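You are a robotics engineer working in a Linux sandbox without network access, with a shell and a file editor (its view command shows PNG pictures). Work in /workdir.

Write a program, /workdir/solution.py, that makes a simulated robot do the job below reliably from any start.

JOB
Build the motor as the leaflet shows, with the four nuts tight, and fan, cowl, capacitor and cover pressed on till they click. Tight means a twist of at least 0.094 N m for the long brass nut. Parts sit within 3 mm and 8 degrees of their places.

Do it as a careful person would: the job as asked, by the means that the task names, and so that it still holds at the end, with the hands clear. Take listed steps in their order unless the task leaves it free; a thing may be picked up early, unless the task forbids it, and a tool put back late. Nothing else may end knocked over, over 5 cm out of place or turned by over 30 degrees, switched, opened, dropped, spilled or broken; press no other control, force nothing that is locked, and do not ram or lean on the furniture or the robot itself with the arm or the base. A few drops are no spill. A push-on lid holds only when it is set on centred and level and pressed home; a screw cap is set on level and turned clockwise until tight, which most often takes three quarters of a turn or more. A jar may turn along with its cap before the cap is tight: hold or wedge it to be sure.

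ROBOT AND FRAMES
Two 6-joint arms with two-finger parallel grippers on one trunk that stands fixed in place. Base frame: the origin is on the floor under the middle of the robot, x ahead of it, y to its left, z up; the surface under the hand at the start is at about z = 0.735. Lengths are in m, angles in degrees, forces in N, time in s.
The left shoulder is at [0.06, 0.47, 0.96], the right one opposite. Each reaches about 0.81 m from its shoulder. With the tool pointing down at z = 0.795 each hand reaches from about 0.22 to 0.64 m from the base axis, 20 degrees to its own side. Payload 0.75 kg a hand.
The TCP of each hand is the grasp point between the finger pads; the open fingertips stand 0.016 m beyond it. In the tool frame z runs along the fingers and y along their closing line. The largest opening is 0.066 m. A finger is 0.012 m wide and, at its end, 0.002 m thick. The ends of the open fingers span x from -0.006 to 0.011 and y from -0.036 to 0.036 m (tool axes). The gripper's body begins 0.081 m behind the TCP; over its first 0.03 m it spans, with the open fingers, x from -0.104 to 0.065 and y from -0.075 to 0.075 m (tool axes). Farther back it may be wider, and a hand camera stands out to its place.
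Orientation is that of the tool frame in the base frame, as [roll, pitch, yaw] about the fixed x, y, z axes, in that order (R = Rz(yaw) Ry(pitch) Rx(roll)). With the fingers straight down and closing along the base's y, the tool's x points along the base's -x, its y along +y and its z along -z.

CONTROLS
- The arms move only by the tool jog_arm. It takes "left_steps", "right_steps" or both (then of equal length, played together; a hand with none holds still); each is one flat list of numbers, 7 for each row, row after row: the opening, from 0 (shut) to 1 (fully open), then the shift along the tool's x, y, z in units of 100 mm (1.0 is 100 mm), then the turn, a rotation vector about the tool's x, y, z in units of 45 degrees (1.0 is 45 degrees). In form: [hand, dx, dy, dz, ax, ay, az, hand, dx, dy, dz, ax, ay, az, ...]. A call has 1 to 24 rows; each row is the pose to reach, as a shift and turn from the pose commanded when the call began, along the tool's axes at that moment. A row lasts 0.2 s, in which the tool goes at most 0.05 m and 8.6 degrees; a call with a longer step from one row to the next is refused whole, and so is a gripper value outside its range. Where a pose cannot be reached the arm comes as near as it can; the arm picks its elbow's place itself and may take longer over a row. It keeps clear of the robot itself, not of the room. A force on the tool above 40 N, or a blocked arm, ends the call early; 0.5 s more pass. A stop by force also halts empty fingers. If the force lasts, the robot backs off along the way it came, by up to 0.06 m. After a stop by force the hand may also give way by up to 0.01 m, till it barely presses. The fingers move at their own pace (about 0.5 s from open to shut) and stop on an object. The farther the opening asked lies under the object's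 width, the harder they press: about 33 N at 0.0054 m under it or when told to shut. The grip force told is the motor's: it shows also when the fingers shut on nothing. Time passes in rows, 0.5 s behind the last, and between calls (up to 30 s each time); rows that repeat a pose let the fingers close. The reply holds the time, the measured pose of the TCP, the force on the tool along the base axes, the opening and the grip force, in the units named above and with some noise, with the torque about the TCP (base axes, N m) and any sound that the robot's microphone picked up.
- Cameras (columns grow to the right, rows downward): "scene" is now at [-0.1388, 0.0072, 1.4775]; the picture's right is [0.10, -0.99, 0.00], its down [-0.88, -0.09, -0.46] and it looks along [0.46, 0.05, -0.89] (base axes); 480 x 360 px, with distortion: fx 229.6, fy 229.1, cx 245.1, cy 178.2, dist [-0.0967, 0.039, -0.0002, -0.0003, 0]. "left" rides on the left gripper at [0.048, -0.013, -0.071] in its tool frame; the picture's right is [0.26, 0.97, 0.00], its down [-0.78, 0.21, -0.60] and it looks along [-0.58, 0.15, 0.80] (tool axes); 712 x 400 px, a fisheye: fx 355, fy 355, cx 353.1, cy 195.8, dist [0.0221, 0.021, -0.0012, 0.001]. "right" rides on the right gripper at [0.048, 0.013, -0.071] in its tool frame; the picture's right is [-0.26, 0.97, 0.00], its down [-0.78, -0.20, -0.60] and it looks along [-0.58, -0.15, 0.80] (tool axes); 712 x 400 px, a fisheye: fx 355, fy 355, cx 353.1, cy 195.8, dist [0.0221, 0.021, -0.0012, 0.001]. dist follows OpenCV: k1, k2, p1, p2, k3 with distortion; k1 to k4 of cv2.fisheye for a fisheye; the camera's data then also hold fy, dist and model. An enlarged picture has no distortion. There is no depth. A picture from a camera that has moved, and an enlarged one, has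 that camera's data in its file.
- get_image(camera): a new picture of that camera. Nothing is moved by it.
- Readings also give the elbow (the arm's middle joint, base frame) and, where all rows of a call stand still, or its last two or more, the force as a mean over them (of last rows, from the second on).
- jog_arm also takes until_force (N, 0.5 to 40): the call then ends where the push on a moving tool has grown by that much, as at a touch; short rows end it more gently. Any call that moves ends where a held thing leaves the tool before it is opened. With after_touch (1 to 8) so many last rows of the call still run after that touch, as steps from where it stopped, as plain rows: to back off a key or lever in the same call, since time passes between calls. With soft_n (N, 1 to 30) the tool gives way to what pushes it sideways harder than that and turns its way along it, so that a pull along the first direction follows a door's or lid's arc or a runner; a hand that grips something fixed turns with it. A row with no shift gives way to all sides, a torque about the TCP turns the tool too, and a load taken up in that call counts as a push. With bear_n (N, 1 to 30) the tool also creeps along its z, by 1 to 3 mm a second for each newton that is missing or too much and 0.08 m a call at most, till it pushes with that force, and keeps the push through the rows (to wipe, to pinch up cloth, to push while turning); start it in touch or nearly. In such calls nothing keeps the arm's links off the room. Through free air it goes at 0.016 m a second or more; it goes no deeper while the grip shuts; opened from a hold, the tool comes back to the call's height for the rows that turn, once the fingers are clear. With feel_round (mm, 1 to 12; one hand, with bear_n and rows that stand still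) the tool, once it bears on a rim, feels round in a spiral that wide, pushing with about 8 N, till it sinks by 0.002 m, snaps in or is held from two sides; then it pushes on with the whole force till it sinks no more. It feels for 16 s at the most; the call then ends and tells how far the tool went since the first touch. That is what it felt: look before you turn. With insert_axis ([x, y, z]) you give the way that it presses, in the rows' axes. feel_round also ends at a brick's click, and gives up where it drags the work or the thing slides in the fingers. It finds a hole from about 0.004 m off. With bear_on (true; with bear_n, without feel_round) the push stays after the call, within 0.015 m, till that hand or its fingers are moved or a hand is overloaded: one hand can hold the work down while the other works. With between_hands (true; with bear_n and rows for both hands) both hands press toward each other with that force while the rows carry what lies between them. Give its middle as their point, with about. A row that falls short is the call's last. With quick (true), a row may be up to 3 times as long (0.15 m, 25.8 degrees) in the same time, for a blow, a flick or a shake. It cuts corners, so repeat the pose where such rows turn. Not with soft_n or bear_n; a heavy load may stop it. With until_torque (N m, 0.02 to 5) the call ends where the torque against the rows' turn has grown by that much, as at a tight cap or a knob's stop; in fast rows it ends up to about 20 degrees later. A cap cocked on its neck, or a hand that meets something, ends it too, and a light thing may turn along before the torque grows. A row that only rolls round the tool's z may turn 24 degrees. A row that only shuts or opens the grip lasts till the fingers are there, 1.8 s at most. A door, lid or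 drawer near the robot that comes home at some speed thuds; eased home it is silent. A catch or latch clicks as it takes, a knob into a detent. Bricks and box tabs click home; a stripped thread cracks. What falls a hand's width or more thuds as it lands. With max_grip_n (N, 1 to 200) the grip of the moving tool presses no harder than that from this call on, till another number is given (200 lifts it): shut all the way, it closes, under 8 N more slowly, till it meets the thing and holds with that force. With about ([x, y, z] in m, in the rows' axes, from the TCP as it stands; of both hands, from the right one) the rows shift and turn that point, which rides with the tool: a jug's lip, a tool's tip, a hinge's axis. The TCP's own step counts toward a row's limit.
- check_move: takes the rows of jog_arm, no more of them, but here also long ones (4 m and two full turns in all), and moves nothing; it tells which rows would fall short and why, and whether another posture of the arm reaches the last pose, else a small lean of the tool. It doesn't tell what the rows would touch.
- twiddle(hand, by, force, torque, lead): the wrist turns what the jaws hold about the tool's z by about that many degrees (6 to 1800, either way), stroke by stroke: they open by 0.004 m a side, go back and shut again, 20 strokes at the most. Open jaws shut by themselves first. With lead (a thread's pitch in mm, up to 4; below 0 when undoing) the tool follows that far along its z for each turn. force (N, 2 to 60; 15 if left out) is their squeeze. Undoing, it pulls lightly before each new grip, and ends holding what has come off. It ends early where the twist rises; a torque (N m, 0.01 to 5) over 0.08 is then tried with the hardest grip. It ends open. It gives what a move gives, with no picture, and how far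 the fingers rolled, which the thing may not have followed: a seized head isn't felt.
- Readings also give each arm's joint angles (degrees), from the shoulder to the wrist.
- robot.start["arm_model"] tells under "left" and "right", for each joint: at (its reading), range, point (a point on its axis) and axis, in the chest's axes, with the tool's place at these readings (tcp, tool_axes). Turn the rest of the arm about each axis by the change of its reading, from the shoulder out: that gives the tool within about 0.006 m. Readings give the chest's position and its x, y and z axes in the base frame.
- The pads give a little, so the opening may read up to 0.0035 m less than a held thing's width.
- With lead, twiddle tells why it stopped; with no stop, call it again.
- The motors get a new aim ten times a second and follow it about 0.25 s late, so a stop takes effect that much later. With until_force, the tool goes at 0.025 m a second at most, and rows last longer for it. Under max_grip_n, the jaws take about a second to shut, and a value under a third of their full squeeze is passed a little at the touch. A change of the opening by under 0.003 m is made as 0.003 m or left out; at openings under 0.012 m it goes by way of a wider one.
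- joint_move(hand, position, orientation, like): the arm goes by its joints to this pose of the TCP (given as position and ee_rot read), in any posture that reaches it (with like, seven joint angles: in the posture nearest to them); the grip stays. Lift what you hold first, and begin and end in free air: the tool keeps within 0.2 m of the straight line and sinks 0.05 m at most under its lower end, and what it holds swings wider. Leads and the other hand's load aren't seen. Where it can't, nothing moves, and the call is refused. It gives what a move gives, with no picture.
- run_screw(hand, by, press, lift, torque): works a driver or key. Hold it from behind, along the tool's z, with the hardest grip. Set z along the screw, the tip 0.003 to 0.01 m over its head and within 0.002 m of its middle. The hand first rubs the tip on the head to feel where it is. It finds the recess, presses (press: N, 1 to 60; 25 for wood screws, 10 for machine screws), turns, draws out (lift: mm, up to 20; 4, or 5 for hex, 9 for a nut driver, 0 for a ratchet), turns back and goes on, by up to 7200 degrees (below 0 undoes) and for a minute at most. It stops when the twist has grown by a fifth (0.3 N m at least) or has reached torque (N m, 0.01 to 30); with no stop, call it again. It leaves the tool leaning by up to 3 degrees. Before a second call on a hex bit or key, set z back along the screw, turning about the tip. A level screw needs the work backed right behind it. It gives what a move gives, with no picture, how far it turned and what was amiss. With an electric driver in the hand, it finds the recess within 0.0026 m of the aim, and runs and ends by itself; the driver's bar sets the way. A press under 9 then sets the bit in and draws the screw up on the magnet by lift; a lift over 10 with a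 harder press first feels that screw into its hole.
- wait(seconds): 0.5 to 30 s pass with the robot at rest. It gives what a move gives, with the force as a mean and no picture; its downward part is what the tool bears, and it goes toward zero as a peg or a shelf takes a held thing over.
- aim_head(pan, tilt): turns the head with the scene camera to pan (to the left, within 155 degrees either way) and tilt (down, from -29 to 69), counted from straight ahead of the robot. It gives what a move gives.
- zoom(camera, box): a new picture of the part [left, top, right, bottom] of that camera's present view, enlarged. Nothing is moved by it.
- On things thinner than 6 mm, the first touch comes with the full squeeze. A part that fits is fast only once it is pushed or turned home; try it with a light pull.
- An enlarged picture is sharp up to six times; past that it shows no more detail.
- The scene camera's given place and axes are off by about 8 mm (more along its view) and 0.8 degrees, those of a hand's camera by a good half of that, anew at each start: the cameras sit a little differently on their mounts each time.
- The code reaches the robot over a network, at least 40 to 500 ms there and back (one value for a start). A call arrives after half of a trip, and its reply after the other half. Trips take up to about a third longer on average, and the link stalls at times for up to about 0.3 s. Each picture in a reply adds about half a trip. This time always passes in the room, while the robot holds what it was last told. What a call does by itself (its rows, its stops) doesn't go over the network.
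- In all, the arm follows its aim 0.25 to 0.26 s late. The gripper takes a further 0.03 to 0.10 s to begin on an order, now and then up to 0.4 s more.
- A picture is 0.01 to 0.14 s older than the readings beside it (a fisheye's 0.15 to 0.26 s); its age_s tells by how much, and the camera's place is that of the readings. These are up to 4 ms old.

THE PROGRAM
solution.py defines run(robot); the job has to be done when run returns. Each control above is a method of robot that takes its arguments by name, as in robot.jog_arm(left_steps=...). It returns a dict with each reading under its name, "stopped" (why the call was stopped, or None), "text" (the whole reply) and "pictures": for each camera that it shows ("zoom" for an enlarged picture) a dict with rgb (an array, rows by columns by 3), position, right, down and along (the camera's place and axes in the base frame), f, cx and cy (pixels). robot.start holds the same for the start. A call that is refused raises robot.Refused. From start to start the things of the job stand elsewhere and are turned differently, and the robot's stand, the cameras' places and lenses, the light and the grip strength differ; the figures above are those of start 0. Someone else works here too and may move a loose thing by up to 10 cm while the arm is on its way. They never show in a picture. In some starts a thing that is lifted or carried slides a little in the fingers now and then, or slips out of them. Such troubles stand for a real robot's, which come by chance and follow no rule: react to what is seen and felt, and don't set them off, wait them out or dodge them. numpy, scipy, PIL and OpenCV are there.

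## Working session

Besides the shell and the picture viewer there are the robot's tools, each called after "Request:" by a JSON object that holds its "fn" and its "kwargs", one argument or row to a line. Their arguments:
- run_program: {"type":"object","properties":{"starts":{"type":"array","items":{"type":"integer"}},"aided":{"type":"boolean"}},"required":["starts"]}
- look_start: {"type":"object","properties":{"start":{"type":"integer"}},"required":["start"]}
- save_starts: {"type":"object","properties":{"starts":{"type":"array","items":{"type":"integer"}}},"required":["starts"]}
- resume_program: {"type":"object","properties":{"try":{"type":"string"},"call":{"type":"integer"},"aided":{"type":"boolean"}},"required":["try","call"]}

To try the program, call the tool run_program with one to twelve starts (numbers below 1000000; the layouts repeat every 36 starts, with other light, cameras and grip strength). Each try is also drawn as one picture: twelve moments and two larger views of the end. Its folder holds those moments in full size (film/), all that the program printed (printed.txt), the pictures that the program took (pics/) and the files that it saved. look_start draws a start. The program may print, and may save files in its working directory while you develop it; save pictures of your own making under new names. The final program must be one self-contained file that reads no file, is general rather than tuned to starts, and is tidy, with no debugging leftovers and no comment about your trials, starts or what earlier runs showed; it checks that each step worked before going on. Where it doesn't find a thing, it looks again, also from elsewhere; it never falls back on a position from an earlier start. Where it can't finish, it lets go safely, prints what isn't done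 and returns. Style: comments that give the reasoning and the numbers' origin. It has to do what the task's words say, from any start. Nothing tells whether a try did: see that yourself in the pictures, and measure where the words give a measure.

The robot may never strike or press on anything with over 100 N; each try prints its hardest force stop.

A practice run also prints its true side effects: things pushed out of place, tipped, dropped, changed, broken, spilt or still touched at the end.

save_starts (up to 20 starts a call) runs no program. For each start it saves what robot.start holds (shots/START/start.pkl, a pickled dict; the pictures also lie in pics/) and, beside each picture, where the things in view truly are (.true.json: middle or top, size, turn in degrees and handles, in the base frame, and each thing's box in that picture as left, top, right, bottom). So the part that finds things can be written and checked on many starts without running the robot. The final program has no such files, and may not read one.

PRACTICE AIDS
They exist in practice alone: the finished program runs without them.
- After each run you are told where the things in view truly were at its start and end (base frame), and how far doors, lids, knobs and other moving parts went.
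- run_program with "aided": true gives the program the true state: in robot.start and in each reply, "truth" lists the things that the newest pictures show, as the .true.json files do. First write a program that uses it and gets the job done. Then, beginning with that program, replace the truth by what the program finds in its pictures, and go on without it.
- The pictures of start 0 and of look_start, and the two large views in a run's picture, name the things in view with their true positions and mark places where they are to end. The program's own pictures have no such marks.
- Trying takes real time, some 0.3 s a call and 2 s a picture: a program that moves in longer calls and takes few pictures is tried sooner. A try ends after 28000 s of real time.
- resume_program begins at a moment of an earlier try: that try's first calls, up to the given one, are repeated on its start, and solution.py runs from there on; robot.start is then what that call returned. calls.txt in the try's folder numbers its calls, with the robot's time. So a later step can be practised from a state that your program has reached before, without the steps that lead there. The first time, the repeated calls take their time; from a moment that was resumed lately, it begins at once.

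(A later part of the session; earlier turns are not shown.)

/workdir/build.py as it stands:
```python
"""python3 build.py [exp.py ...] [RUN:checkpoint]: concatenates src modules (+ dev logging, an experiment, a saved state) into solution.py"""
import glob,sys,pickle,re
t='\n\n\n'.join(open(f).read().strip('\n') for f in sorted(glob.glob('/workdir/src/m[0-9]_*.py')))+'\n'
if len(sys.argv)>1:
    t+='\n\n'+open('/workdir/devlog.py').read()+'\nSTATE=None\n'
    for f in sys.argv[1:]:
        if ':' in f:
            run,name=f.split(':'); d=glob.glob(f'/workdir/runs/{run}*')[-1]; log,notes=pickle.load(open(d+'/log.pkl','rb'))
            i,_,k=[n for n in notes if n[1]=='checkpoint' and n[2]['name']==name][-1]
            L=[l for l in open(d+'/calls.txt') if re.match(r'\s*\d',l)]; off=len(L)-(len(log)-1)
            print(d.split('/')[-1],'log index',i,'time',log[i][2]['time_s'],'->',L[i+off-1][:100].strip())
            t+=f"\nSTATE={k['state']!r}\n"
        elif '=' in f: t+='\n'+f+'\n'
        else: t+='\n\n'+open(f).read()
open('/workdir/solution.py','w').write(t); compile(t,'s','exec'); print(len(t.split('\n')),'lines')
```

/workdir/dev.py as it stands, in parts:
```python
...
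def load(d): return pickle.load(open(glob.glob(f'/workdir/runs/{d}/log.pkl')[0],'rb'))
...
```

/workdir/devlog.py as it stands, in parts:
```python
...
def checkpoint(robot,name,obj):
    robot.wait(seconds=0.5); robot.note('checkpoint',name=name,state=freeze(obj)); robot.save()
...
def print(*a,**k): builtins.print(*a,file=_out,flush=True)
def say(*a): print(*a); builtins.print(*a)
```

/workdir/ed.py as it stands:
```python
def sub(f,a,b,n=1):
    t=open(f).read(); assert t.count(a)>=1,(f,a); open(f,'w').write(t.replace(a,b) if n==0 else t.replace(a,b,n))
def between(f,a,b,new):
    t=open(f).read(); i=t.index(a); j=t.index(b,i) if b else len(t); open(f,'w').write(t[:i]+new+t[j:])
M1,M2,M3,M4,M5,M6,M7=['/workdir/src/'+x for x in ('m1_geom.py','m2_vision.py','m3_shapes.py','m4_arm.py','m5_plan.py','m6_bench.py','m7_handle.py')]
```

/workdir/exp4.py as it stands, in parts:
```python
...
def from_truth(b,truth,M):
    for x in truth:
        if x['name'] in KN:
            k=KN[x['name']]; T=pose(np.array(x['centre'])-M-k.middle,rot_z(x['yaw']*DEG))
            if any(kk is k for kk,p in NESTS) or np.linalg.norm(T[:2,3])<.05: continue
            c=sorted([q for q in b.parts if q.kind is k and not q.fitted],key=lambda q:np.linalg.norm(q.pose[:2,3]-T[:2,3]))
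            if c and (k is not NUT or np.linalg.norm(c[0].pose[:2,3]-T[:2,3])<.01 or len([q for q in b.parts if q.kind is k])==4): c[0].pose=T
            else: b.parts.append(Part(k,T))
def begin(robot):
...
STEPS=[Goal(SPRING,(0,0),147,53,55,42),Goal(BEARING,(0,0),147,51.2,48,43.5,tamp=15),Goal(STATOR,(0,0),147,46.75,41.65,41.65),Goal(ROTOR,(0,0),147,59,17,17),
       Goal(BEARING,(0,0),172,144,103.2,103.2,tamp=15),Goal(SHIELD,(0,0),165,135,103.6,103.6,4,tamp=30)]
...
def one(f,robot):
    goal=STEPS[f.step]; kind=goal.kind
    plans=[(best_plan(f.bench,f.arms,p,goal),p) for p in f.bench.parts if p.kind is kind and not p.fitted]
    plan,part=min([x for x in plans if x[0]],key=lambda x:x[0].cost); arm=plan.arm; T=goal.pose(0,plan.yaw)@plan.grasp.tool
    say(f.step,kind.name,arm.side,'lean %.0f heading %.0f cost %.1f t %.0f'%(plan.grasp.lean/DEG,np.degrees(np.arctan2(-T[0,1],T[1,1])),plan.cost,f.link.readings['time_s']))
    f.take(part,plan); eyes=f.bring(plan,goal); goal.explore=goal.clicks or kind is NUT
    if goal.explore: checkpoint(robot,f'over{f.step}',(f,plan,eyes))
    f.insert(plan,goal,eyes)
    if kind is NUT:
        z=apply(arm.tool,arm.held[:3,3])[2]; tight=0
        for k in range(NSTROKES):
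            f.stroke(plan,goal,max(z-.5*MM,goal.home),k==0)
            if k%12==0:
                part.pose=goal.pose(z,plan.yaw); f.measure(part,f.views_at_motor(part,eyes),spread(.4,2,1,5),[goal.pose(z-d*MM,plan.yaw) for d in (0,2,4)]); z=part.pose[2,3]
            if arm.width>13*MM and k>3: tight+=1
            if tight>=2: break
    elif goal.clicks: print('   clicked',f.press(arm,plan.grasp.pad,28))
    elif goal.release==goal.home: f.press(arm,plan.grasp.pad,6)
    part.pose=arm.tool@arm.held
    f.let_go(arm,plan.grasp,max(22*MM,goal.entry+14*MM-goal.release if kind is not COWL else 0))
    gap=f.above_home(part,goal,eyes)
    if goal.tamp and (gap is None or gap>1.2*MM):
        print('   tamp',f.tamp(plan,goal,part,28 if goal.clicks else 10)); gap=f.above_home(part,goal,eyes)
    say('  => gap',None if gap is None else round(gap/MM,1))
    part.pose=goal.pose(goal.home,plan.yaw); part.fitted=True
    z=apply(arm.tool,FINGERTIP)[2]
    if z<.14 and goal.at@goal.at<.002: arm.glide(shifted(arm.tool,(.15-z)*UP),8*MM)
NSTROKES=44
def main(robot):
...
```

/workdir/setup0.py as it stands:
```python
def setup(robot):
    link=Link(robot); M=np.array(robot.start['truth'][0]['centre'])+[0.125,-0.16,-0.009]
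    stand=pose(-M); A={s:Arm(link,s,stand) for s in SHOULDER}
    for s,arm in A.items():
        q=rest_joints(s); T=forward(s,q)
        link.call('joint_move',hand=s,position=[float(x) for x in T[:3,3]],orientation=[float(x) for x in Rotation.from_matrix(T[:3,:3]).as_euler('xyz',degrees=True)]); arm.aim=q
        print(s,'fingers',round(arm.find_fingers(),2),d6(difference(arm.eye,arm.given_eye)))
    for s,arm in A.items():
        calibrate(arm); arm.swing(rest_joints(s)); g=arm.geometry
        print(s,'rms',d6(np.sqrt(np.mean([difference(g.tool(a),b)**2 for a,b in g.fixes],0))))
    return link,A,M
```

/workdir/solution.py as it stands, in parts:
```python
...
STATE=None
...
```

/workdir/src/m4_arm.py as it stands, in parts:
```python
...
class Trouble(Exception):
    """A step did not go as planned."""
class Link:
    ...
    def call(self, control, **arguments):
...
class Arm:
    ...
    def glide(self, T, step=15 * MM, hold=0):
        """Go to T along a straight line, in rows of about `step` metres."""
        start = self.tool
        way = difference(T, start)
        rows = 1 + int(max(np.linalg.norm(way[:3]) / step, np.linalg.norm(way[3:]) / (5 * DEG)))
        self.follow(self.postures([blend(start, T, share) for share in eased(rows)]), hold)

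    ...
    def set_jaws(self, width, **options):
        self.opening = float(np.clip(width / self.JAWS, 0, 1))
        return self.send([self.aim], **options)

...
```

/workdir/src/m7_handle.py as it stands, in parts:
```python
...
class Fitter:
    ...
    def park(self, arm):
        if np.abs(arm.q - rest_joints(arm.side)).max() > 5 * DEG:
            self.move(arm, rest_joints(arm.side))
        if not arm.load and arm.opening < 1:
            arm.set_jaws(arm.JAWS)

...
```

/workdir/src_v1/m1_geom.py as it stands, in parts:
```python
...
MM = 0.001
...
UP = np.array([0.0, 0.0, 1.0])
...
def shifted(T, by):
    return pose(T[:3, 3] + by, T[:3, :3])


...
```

```bash
cd /workdir; cat > exp9.py <<'E'
def main(robot):
    f=begin(robot); M=f.M; key=int(abs(robot.start['truth'][-1]['centre'][1])*1e4) if not STATE else 0
    if not hasattr(f,'order'):
        rod=key%4; f.extra=key%3==0
        f.order=([17,18] if abs(M[0]-.392)<.01 else [])+[0,1,2,3,4,5,6+rod,10+rod,14,15,16,17]
        if abs(M[0]-.392)<.01: f.order.pop()
        say('order',f.order,'extra',f.extra)
    def rescan():
        for a in f.arms: f.park(a)
        f.link.call('aim_head',pan=4,tilt=52); from_truth(f.bench,f.link.call('get_image',camera='scene')['truth'],f.M)
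    while f.order:
        f.step=f.order[0]; kind=STEPS[f.step].kind
        if not any(p.kind is kind and not p.fitted for p in f.bench.parts): rescan()
        if not any(p.kind is kind and not p.fitted for p in f.bench.parts): say('no',kind.name); f.order.pop(0); continue
        try: one(f,robot)
        except Trouble as t:
            say('TROUBLE',t)
            if 'not where' in str(t) and getattr(f,'lost',0)<3:
                f.lost=getattr(f,'lost',0)+1; rescan(); continue
            if f.step<6: raise
            for a in f.arms:
                if a.load: a.load=None; a.set_jaws(a.JAWS); f.link.call('wait',seconds=.5); a.glide(shifted(a.tool,40*MM*UP),6*MM)
        f.order.pop(0); checkpoint(robot,f'done{f.step+1}',f)
E
python3 - <<'E'
from ed import *
sub('exp4.py',"""    plan,part=min([x for x in plans if x[0]],key=lambda x:x[0].cost)""","""    if not any(x[0] for x in plans): raise Trouble('no plan for '+kind.name)
    plan,part=min([x for x in plans if x[0]],key=lambda x:x[0].cost)""")
sub('exp4.py',"if tight>=2: break","if tight>=(5 if getattr(f,'extra',0) else 2): break")
sub('exp4.py',"if k%12==0:","if k%10==0:")
sub('exp4.py',"NSTROKES=44","NSTROKES=48")
E
python3 build.py setup0.py exp4.py exp9.py; python3 - <<'E'
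import pickle,json,glob
for s in (0,1,7,10,14,16,19):
    d=json.load(open(glob.glob(f'/workdir/shots/{s}/pics/*scene*.true.json')[0])); d=d if isinstance(d,list) else d.get('things',d)
    print(s,[x['name'].split()[-1] for x in d], int(abs(d[-1]['centre'][1])*1e4)%4,int(abs(d[-1]['centre'][1])*1e4)%3)
E
```

```text
1588 lines
0 ['spring', 'bearing', 'bearing', 'stator', 'rotor', 'shield', 'washer', 'washer', 'washer', 'washer', 'ring', 'nut', 'nut', 'nut', 'nut', 'fan'] 2 0
1 ['spring', 'bearing', 'bearing', 'stator', 'rotor', 'shield', 'washer', 'washer', 'washer', 'washer', 'ring', 'nut', 'nut', 'nut', 'fan', 'cowl'] 2 2
7 ['spring', 'bearing', 'bearing', 'stator', 'rotor', 'shield', 'washer', 'washer', 'washer', 'washer', 'ring', 'nut', 'nut', 'nut', 'fan', 'cowl'] 0 2
10 ['spring', 'bearing', 'bearing', 'stator', 'rotor', 'shield', 'washer', 'washer', 'washer', 'washer', 'ring', 'nut', 'nut', 'nut', 'fan', 'cowl'] 0 0
14 ['spring', 'bearing', 'bearing', 'stator', 'rotor', 'shield', 'washer', 'washer', 'washer', 'washer', 'ring', 'nut', 'nut', 'nut', 'nut', 'fan'] 0 0
16 ['spring', 'bearing', 'bearing', 'stator', 'rotor', 'shield', 'washer', 'washer', 'washer', 'washer', 'ring', 'nut', 'nut', 'nut', 'nut', 'fan'] 2 1
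19 ['spring', 'bearing', 'bearing', 'stator', 'rotor', 'shield', 'washer', 'washer', 'washer', 'washer', 'ring', 'nut', 'nut', 'nut', 'nut', 'fan'] 0 0
```

Request:
{"fn": "run_program", "kwargs": {
  "starts": [0,1,7,10,14,16,19],
  "aided": true
}}

```text
start 0: the program ran to its end; ended at 725 s after 355 calls; force stops 0; side effects: mo shield is still touched; picture: runs/016_start0/film.png
truly, at the start (base frame, m): wave spring middle [0.267, 0.21, 0.756], turned -90.0 degrees; small ball bearing middle [0.267, 0.27, 0.757], turned -90.0 degrees; small ball bearing middle [0.267, 0.33, 0.757], turned -90.0 degrees; small stator middle [0.416, 0.22, 0.783], turned 41.0 degrees; small rotor middle [0.416, 0.309, 0.81], turned 132.0 degrees; top end shield middle [0.224, 0.099, 0.759], turned -162.0 degrees; tie rod washer middle [0.262, -0.1, 0.756], turned -90.0 degrees; tie rod washer middle [0.262, -0.148, 0.756], turned -90.0 degrees; tie rod washer middle [0.262, -0.196, 0.756], turned -90.0 degrees; tie rod washer middle [0.262, -0.244, 0.756], turned -90.0 degrees; slinger ring middle [0.477, 0.33, 0.755], turned -90.0 degrees; long brass nut middle [0.312, 0.235, 0.756], turned -49.0 degrees; long brass nut middle [0.384, -0.2, 0.756], turned 6.0 degrees; long brass nut middle [0.493, -0.274, 0.756], turned 135.0 degrees; long brass nut middle [0.309, -0.303, 0.756], turned 55.0 degrees; cooling fan middle [0.544, -0.207, 0.754], turned -161.0 degrees
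truly, at the end (base frame, m): wave spring middle [0.392, 0.05, 0.79], turned -86.0 degrees; small ball bearing middle [0.391, 0.051, 0.855], turned -115.0 degrees; small ball bearing middle [0.392, 0.05, 0.794], turned -90.0 degrees; small stator middle [0.391, 0.05, 0.825], turned -7.0 degrees; small rotor middle [0.391, 0.05, 0.828], turned 105.0 degrees; top end shield middle [0.224, 0.1, 0.778], turned -162.0 degrees; tie rod washer middle [0.262, -0.1, 0.756], turned -90.0 degrees; tie rod washer middle [0.262, -0.148, 0.756], turned -90.0 degrees; tie rod washer middle [0.262, -0.196, 0.756], turned -90.0 degrees; tie rod washer middle [0.262, -0.244, 0.756], turned -90.0 degrees; long brass nut middle [0.312, 0.235, 0.756], turned -49.0 degrees; long brass nut middle [0.384, -0.2, 0.756], turned 6.0 degrees; long brass nut middle [0.493, -0.274, 0.756], turned 135.0 degrees; long brass nut middle [0.309, -0.303, 0.756], turned 55.0 degrees; cooling fan middle [0.544, -0.207, 0.754], turned -161.0 degrees; fan cowl middle [0.443, -0.111, 0.763], turned 177.0 degrees
order [17, 18, 0, 1, 2, 3, 4, 5, 8, 12, 14, 15, 16] extra True
17 capacitor left lean 5 heading -75 cost 0.1 t 90
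  => gap -0.2
18 cover right lean 5 heading 90 cost 0.2 t 177
  => gap 1.1
0 wave spring left lean 40 heading -135 cost 6.0 t 253
  => gap -0.4
1 bearing left lean 40 heading -135 cost 5.3 t 348
  => gap -0.2
2 stator left lean 5 heading -83 cost 0.1 t 440
  => gap 0.1
3 rotor left lean 10 heading -53 cost 0.1 t 537
  => gap 0.3
4 bearing left lean 0 heading -60 cost 0.1 t 616
  => gap -0.1
5 top end shield left lean 15 heading -22 cost 1.1 t 693
TROUBLE no clear way for the left hand
^^^^^^^^^^^^^^^^^^^^^^^^^^^^^^^^^^^^^^^^^^^^^^^^^^^^^^^^
  File "solution.py", line 1248, in move
    vias = route(self.bench, arm, q, points, but)
  File "solution.py", line 1126, in route
    raise Trouble(f"no clear way for the {arm.side} hand")
<run_path>.Trouble: no clear way for the left hand

calls 356 real 1073 cpu 40

start 1: the program ran to its end; ended at 438 s after 287 calls; force stops 0; side effects: none; picture: runs/016_start1/film.png
truly, at the start (base frame, m): wave spring middle [0.367, 0.21, 0.756], turned -90.0 degrees; small ball bearing middle [0.367, 0.27, 0.757], turned -90.0 degrees; small ball bearing middle [0.367, 0.33, 0.757], turned -90.0 degrees; small stator middle [0.356, 0.138, 0.783], turned -14.0 degrees; small rotor middle [0.518, 0.307, 0.81], turned 17.0 degrees; top end shield middle [0.636, 0.225, 0.759], turned 136.0 degrees; tie rod washer middle [0.362, -0.1, 0.756], turned -90.0 degrees; tie rod washer middle [0.362, -0.148, 0.756], turned -90.0 degrees; tie rod washer middle [0.362, -0.196, 0.756], turned -90.0 degrees; tie rod washer middle [0.362, -0.244, 0.756], turned -90.0 degrees; slinger ring middle [0.577, 0.33, 0.755], turned -90.0 degrees; long brass nut middle [0.393, -0.215, 0.756], turned -38.0 degrees; long brass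 nut middle [0.637, -0.24, 0.756], turned 98.0 degrees; long brass nut middle [0.337, -0.322, 0.756], turned 6.0 degrees; cooling fan middle [0.479, -0.167, 0.754], turned -153.0 degrees; fan cowl middle [0.611, 0.107, 0.763], turned -105.0 degrees
truly, at the end (base frame, m): wave spring middle [0.492, 0.05, 0.79], turned 33.0 degrees; small ball bearing middle [0.492, 0.05, 0.855], turned -160.0 degrees; small ball bearing middle [0.492, 0.05, 0.794], turned 125.0 degrees; small stator middle [0.492, 0.05, 0.825], turned -8.0 degrees; small rotor middle [0.492, 0.05, 0.828], turned -8.0 degrees; top end shield middle [0.482, 0.049, 0.89], turned 89.0 degrees; tie rod washer middle [0.362, -0.1, 0.756], turned -90.0 degrees; tie rod washer middle [0.362, -0.148, 0.756], turned -90.0 degrees; tie rod washer middle [0.362, -0.196, 0.756], turned -90.0 degrees; tie rod washer middle [0.362, -0.244, 0.756], turned -90.0 degrees; slinger ring middle [0.577, 0.33, 0.755], turned -90.0 degrees; long brass nut middle [0.393, -0.215, 0.756], turned -38.0 degrees; long brass nut middle [0.59, 0.045, 0.756], turned -46.0 degrees; long brass nut middle [0.637, -0.24, 0.756], turned 98.0 degrees; long brass nut middle [0.337, -0.322, 0.756], turned 6.0 degrees; cooling fan middle [0.479, -0.167, 0.754], turned -153.0 degrees
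order [0, 1, 2, 3, 4, 5, 8, 12, 14, 15, 16, 17] extra False
0 wave spring left lean 40 heading -45 cost 5.8 t 66
  => gap -0.1
1 bearing left lean 40 heading -45 cost 6.2 t 118
  => gap -0.2
2 stator left lean 30 heading 0 cost 2.4 t 181
  => gap 1.5
3 rotor left lean 25 heading -45 cost 1.0 t 235
  => gap 0.2
4 bearing left lean 20 heading -45 cost 1.1 t 294
  => gap -0.1
5 top end shield left lean 20 heading -68 cost 0.9 t 359
TROUBLE the left arm was stopped: stopped in row 3 (left hand): the held thing left the tool; the commanded pose is now the measured one
old)
    ~~~~~~~~~~^^^^^^^^^^^^^^^^^^^^^^^^^
  File "solution.py", line 741, in drive
    raise Trouble(f"the {self.side} arm was stopped: {stopped}")
<run_path>.Trouble: the left arm was stopped: stopped in row 3 (left hand): the held thing left the tool; the commanded pose is now the measured one

calls 288 real 712 cpu 28

start 7: the program ran to its end; ended at 1005 s after 522 calls; force stops 0; side effects: none; picture: runs/016_start7/film.png
truly, at the start (base frame, m): wave spring middle [0.417, 0.11, 0.756], turned -90.0 degrees; small ball bearing middle [0.417, 0.17, 0.757], turned -90.0 degrees; small ball bearing middle [0.417, 0.23, 0.757], turned -90.0 degrees; small stator middle [0.408, 0.025, 0.783], turned -6.0 degrees; small rotor middle [0.53, 0.26, 0.81], turned -84.0 degrees; top end shield middle [0.691, 0.302, 0.759], turned -122.0 degrees; tie rod washer middle [0.412, -0.2, 0.756], turned -90.0 degrees; tie rod washer middle [0.412, -0.248, 0.756], turned -90.0 degrees; tie rod washer middle [0.412, -0.296, 0.756], turned -90.0 degrees; tie rod washer middle [0.412, -0.344, 0.756], turned -90.0 degrees; slinger ring middle [0.627, 0.23, 0.755], turned -90.0 degrees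; long brass nut middle [0.491, 0.108, 0.756], turned -147.0 degrees; long brass nut middle [0.408, -0.043, 0.756], turned -44.0 degrees; long brass nut middle [0.37, -0.105, 0.756], turned -180.0 degrees; cooling fan middle [0.67, -0.181, 0.754], turned -117.0 degrees; fan cowl middle [0.62, -0.308, 0.763], turned 143.0 degrees
truly, at the end (base frame, m): wave spring middle [0.542, -0.05, 0.79], turned -143.0 degrees; small ball bearing middle [0.542, -0.05, 0.855], turned 149.0 degrees; small ball bearing middle [0.542, -0.05, 0.794], turned 128.0 degrees; small stator middle [0.543, -0.05, 0.825], turned -89.0 degrees; small rotor middle [0.542, -0.05, 0.828], turned -9.0 degrees; top end shield middle [0.543, -0.049, 0.863], turned -180.0 degrees; tie rod washer middle [0.412, -0.2, 0.756], turned -90.0 degrees; tie rod washer middle [0.629, -0.15, 0.754], turned 111.0 degrees; tie rod washer middle [0.412, -0.296, 0.756], turned -90.0 degrees; tie rod washer middle [0.412, -0.344, 0.756], turned -90.0 degrees; slinger ring middle [0.542, -0.05, 0.877], turned -49.0 degrees; long brass nut middle [0.491, 0.108, 0.756], turned -147.0 degrees; long brass nut middle [0.408, -0.043, 0.756], turned -44.0 degrees; long brass nut middle [0.37, -0.105, 0.756], turned -180.0 degrees; cooling fan middle [0.694, -0.163, 0.754], turned -116.0 degrees; fan cowl middle [0.557, -0.038, 0.889], turned 131.0 degrees
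order [0, 1, 2, 3, 4, 5, 6, 10, 14, 15, 16, 17] extra False
0 wave spring left lean 45 heading -38 cost 5.5 t 84
  => gap -0.1
1 bearing left lean 45 heading -38 cost 5.0 t 170
  => gap -0.2
2 stator right lean 40 heading -0 cost 3.6 t 279
  => gap 0.1
3 rotor left lean 50 heading -38 cost 5.2 t 356
  => gap 0.1
4 bearing left lean 45 heading -45 cost 4.0 t 490
  => gap -0.2
5 top end shield left lean 45 heading -23 cost 9.9 t 580
  => gap -0.0
6 washer right lean 40 heading 45 cost 2.9 t 693
  => gap None
10 nut right lean 45 heading 68 cost 4.2 t 782
TROUBLE out of the right arm's reach
14 slinger ring left lean 45 heading -45 cost 4.5 t 804
  => gap -0.4
15 fan right lean 30 heading 45 cost 1.2 t 870
TROUBLE the fingers missed the fan
16 cowl right lean 30 heading 38 cost 1.3 t 896
TROUBLE the right arm was stopped: stopped in row 4 (right hand): the held thing left the tool; the commanded pose is now the measured one
no capacitor
calls 523 real 1589 cpu 45

start 10: the program ran to its end; ended at 1163 s after 634 calls; force stops 0; side effects: none; picture: runs/016_start10/film.png
truly, at the start (base frame, m): wave spring middle [0.367, 0.21, 0.756], turned -90.0 degrees; small ball bearing middle [0.367, 0.27, 0.757], turned -90.0 degrees; small ball bearing middle [0.367, 0.33, 0.757], turned -90.0 degrees; small stator middle [0.362, -0.001, 0.783], turned 30.0 degrees; small rotor middle [0.553, 0.408, 0.81], turned 97.0 degrees; top end shield middle [0.602, 0.165, 0.759], turned -113.0 degrees; tie rod washer middle [0.362, -0.1, 0.756], turned -90.0 degrees; tie rod washer middle [0.362, -0.148, 0.756], turned -90.0 degrees; tie rod washer middle [0.362, -0.196, 0.756], turned -90.0 degrees; tie rod washer middle [0.362, -0.244, 0.756], turned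 -90.0 degrees; slinger ring middle [0.577, 0.33, 0.755], turned -90.0 degrees; long brass nut middle [0.405, 0.198, 0.756], turned 65.0 degrees; long brass nut middle [0.32, 0.065, 0.756], turned -50.0 degrees; long brass nut middle [0.32, -0.215, 0.756], turned 97.0 degrees; cooling fan middle [0.472, -0.139, 0.754], turned -102.0 degrees; fan cowl middle [0.577, -0.168, 0.763], turned -23.0 degrees
truly, at the end (base frame, m): wave spring middle [0.494, 0.049, 0.79], turned 36.0 degrees; small ball bearing middle [0.493, 0.049, 0.794], turned 149.0 degrees; small ball bearing middle [0.493, 0.048, 0.855], turned 180.0 degrees; small stator middle [0.493, 0.048, 0.825], turned 89.0 degrees; small rotor middle [0.493, 0.049, 0.828], turned 55.0 degrees; top end shield middle [0.494, 0.049, 0.866], turned -90.0 degrees; tie rod washer middle [0.523, 0.078, 0.867], turned -67.0 degrees; tie rod washer middle [0.362, -0.148, 0.756], turned -90.0 degrees; tie rod washer middle [0.362, -0.196, 0.756], turned -90.0 degrees; tie rod washer middle [0.362, -0.244, 0.756], turned -90.0 degrees; slinger ring middle [0.423, 0.063, 0.749], turned 151.0 degrees; long brass nut middle [0.405, 0.198, 0.756], turned 64.0 degrees; long brass nut middle [0.596, 0.091, 0.756], turned -21.0 degrees; long brass nut middle [0.521, 0.077, 0.877], turned 156.0 degrees; long brass nut middle [0.32, -0.215, 0.756], turned 97.0 degrees; cooling fan middle [0.494, 0.049, 0.889], turned -177.0 degrees
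order [0, 1, 2, 3, 4, 5, 6, 10, 14, 15, 16, 17] extra True
0 wave spring left lean 35 heading -45 cost 6.5 t 69
  => gap -0.1
1 bearing left lean 35 heading -45 cost 6.7 t 126
  => gap -0.1
2 stator left lean 25 heading -0 cost 1.8 t 218
  => gap 0.1
3 rotor left lean 25 heading -45 cost 0.7 t 269
  => gap 0.3
4 bearing left lean 20 heading -45 cost 1.2 t 327
  => gap -0.0
5 top end shield left lean 20 heading -23 cost 0.6 t 391
  => gap -0.2
6 washer left lean 30 heading 7 cost 3.1 t 443
  => gap -0.2
10 nut left lean 20 heading -15 cost 1.1 t 500
  => gap None
14 slinger ring left lean 20 heading -45 cost 0.7 t 820
TROUBLE the slinger ring does not go in
15 fan right lean 35 heading 52 cost 2.2 t 948
  => gap None
16 cowl right lean 40 heading 53 cost 2.6 t 1042
  => gap None
no capacitor
calls 635 real 2437 cpu 57

start 14: the program ran to its end; ended at 1091 s after 575 calls; force stops 0; side effects: none; picture: runs/016_start14/film.png
truly, at the start (base frame, m): wave spring middle [0.317, 0.16, 0.756], turned -90.0 degrees; small ball bearing middle [0.317, 0.22, 0.757], turned -90.0 degrees; small ball bearing middle [0.317, 0.28, 0.757], turned -90.0 degrees; small stator middle [0.391, 0.189, 0.783], turned 54.0 degrees; small rotor middle [0.462, 0.261, 0.81], turned 178.0 degrees; top end shield middle [0.59, 0.225, 0.759], turned 176.0 degrees; tie rod washer middle [0.312, -0.15, 0.756], turned -90.0 degrees; tie rod washer middle [0.312, -0.198, 0.756], turned -90.0 degrees; tie rod washer middle [0.312, -0.246, 0.756], turned -90.0 degrees; tie rod washer middle [0.312, -0.294, 0.756], turned -90.0 degrees; slinger ring middle [0.527, 0.28, 0.755], turned -90.0 degrees; long brass nut middle [0.284, -0.059, 0.756], turned 144.0 degrees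; long brass nut middle [0.483, -0.252, 0.756], turned -161.0 degrees; long brass nut middle [0.452, -0.117, 0.756], turned -133.0 degrees; long brass nut middle [0.469, -0.205, 0.756], turned -131.0 degrees; cooling fan middle [0.591, 0.078, 0.754], turned 107.0 degrees
truly, at the end (base frame, m): wave spring middle [0.444, -0.001, 0.79], turned -90.0 degrees; small ball bearing middle [0.443, -0.001, 0.856], turned -30.0 degrees; small ball bearing middle [0.443, -0.002, 0.794], turned 11.0 degrees; small stator middle [0.443, -0.002, 0.825], turned -28.0 degrees; small rotor middle [0.444, -0.001, 0.828], turned -170.0 degrees; top end shield middle [0.444, -0.001, 0.866], turned 179.0 degrees; tie rod washer middle [0.473, 0.027, 0.866], turned 137.0 degrees; tie rod washer middle [0.312, -0.198, 0.756], turned -90.0 degrees; tie rod washer middle [0.312, -0.246, 0.756], turned -90.0 degrees; tie rod washer middle [0.312, -0.294, 0.756], turned -90.0 degrees; slinger ring middle [0.351, 0.019, 0.749], turned -104.0 degrees; long brass nut middle [0.472, 0.026, 0.877], turned -6.0 degrees; long brass nut middle [0.483, -0.252, 0.756], turned -161.0 degrees; long brass nut middle [0.452, -0.117, 0.756], turned -133.0 degrees; long brass nut middle [0.469, -0.205, 0.756], turned -131.0 degrees; cooling fan middle [0.444, -0.001, 0.889], turned 98.0 degrees
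order [0, 1, 2, 3, 4, 5, 6, 10, 14, 15, 16, 17] extra True
0 wave spring right lean 35 heading 45 cost 7.9 t 72
  => gap -0.2
1 bearing left lean 40 heading -45 cost 6.4 t 126
  => gap -0.2
2 stator left lean 25 heading -90 cost 2.3 t 190
  => gap 0.0
3 rotor left lean 30 heading -53 cost 1.4 t 256
  => gap 0.2
4 bearing left lean 20 heading -53 cost 1.1 t 324
  => gap 0.1
5 top end shield left lean 25 heading -23 cost 1.0 t 388
  => gap -0.0
6 washer right lean 30 heading 45 cost 2.0 t 470
  => gap -0.3
10 nut left lean 20 heading -22 cost 0.8 t 528
  => gap None
14 slinger ring left lean 20 heading -53 cost 0.9 t 844
TROUBLE the slinger ring does not go in
15 fan left lean 25 heading -38 cost 1.0 t 975
  => gap 1.2
no cowl
no capacitor
calls 576 real 2191 cpu 58

start 16: the program ran to its end; ended at 1049 s after 606 calls; force stops 0; side effects: mo slinger on the floor; picture: runs/016_start16/film.png
truly, at the start (base frame, m): wave spring middle [0.367, 0.11, 0.756], turned -90.0 degrees; small ball bearing middle [0.367, 0.17, 0.757], turned -90.0 degrees; small ball bearing middle [0.367, 0.23, 0.757], turned -90.0 degrees; small stator middle [0.326, 0.035, 0.783], turned -135.0 degrees; small rotor middle [0.489, 0.32, 0.81], turned -165.0 degrees; top end shield middle [0.465, 0.144, 0.759], turned -161.0 degrees; tie rod washer middle [0.362, -0.2, 0.756], turned -90.0 degrees; tie rod washer middle [0.362, -0.248, 0.756], turned -90.0 degrees; tie rod washer middle [0.362, -0.296, 0.756], turned -90.0 degrees; tie rod washer middle [0.362, -0.344, 0.756], turned -90.0 degrees; slinger ring middle [0.577, 0.23, 0.755], turned -90.0 degrees; long brass nut middle [0.641, -0.299, 0.756], turned 129.0 degrees; long brass nut middle [0.588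, -0.19, 0.756], turned -42.0 degrees; long brass nut middle [0.606, -0.412, 0.756], turned -129.0 degrees; long brass nut middle [0.439, -0.24, 0.756], turned 118.0 degrees; cooling fan middle [0.346, -0.079, 0.754], turned 105.0 degrees
truly, at the end (base frame, m): wave spring middle [0.493, -0.05, 0.79], turned 26.0 degrees; small ball bearing middle [0.493, -0.05, 0.794], turned 30.0 degrees; small ball bearing middle [0.493, -0.05, 0.856], turned 150.0 degrees; small stator middle [0.493, -0.05, 0.825], turned -127.0 degrees; top end shield middle [0.493, -0.05, 0.866], turned 90.0 degrees; tie rod washer middle [0.464, -0.079, 0.866], turned -67.0 degrees; tie rod washer middle [0.362, -0.248, 0.756], turned -90.0 degrees; tie rod washer middle [0.362, -0.296, 0.756], turned -90.0 degrees; tie rod washer middle [0.362, -0.344, 0.756], turned -90.0 degrees; slinger ring middle [0.536, 0.876, 0.01], turned -90.0 degrees; long brass nut middle [0.465, -0.078, 0.877], turned 146.0 degrees; long brass nut middle [0.606, -0.412, 0.756], turned -129.0 degrees; long brass nut middle [0.439, -0.24, 0.756], turned 118.0 degrees; cooling fan middle [0.492, -0.051, 0.889], turned 136.0 degrees; fan cowl middle [0.426, -0.427, 0.763], turned -116.0 degrees; white capacitor middle [0.64, -0.164, 0.773], turned -16.0 degrees
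order [0, 1, 2, 3, 4, 5, 8, 12, 14, 15, 16, 17] extra False
0 wave spring left lean 40 heading -45 cost 3.7 t 66
  => gap -0.3
1 bearing left lean 40 heading -45 cost 4.2 t 129
  => gap -0.2
2 stator right lean 30 heading 90 cost 1.9 t 232
  => gap 0.1
3 rotor left lean 45 heading -68 cost 3.8 t 296
  => gap 0.2
4 bearing left lean 40 heading -53 cost 2.8 t 357
  => gap 0.1
5 top end shield left lean 40 heading -75 cost 4.0 t 430
  => gap 0.2
8 washer right lean 10 heading 45 cost 0.3 t 507
  => gap -0.6
12 nut right lean 10 heading 75 cost 0.2 t 552
  => gap -0.7
14 slinger ring left lean 40 heading -53 cost 3.2 t 841
TROUBLE the slinger ring does not go in
15 fan right lean 20 heading 45 cost 0.8 t 957
  => gap 0.3
no cowl
no capacitor
calls 607 real 2138 cpu 57

start 19: the program ran to its end; ended at 175 s after 103 calls; force stops 0; side effects: none; picture: runs/016_start19/film.png
truly, at the start (base frame, m): wave spring middle [0.317, 0.06, 0.756], turned -90.0 degrees; small ball bearing middle [0.317, 0.12, 0.757], turned -90.0 degrees; small ball bearing middle [0.317, 0.18, 0.757], turned -90.0 degrees; small stator middle [0.315, -0.081, 0.783], turned -118.0 degrees; small rotor middle [0.33, 0.226, 0.81], turned 64.0 degrees; top end shield middle [0.445, 0.065, 0.759], turned -76.0 degrees; tie rod washer middle [0.312, -0.25, 0.756], turned -90.0 degrees; tie rod washer middle [0.312, -0.298, 0.756], turned -90.0 degrees; tie rod washer middle [0.312, -0.346, 0.756], turned -90.0 degrees; tie rod washer middle [0.312, -0.394, 0.756], turned -90.0 degrees; slinger ring middle [0.527, 0.18, 0.755], turned -90.0 degrees; long brass nut middle [0.518, -0.068, 0.756], turned -112.0 degrees; long brass nut middle [0.36, 0.024, 0.756], turned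 45.0 degrees; long brass nut middle [0.385, -0.268, 0.756], turned -73.0 degrees; long brass nut middle [0.361, -0.369, 0.756], turned 83.0 degrees; cooling fan middle [0.568, -0.438, 0.754], turned 80.0 degrees
truly, at the end (base frame, m): wave spring middle [0.442, -0.1, 0.79], turned 32.0 degrees; small ball bearing middle [0.442, -0.1, 0.795], turned 154.0 degrees; small ball bearing middle [0.317, 0.18, 0.757], turned -90.0 degrees; small stator middle [0.315, -0.081, 0.783], turned -118.0 degrees; small rotor middle [0.33, 0.226, 0.81], turned 64.0 degrees; top end shield middle [0.445, 0.065, 0.759], turned -76.0 degrees; tie rod washer middle [0.312, -0.25, 0.756], turned -90.0 degrees; tie rod washer middle [0.312, -0.298, 0.756], turned -90.0 degrees; tie rod washer middle [0.312, -0.346, 0.756], turned -90.0 degrees; slinger ring middle [0.527, 0.18, 0.755], turned -90.0 degrees; long brass nut middle [0.518, -0.068, 0.756], turned -112.0 degrees; long brass nut middle [0.36, 0.024, 0.756], turned 45.0 degrees; long brass nut middle [0.385, -0.268, 0.756], turned -73.0 degrees; long brass nut middle [0.361, -0.369, 0.756], turned 83.0 degrees; cooling fan middle [0.568, -0.438, 0.754], turned 80.0 degrees; fan cowl middle [0.594, -0.114, 0.763], turned -16.0 degrees
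order [0, 1, 2, 3, 4, 5, 6, 10, 14, 15, 16, 17] extra True
0 wave spring left lean 40 heading -45 cost 3.3 t 67
  => gap -0.2
1 bearing left lean 40 heading -45 cost 3.4 t 119
TROUBLE the left arm was stopped: stopped in row 4 (left hand): the held thing left the tool; the commanded pose is now the measured one
old)
    ~~~~~~~~~~^^^^^^^^^^^^^^^^^^^^^^^^^
  File "solution.py", line 741, in drive
    raise Trouble(f"the {self.side} arm was stopped: {stopped}")
<run_path>.Trouble: the left arm was stopped: stopped in row 4 (left hand): the held thing left the tool; the commanded pose is now the measured one

calls 104 real 285 cpu 16
```

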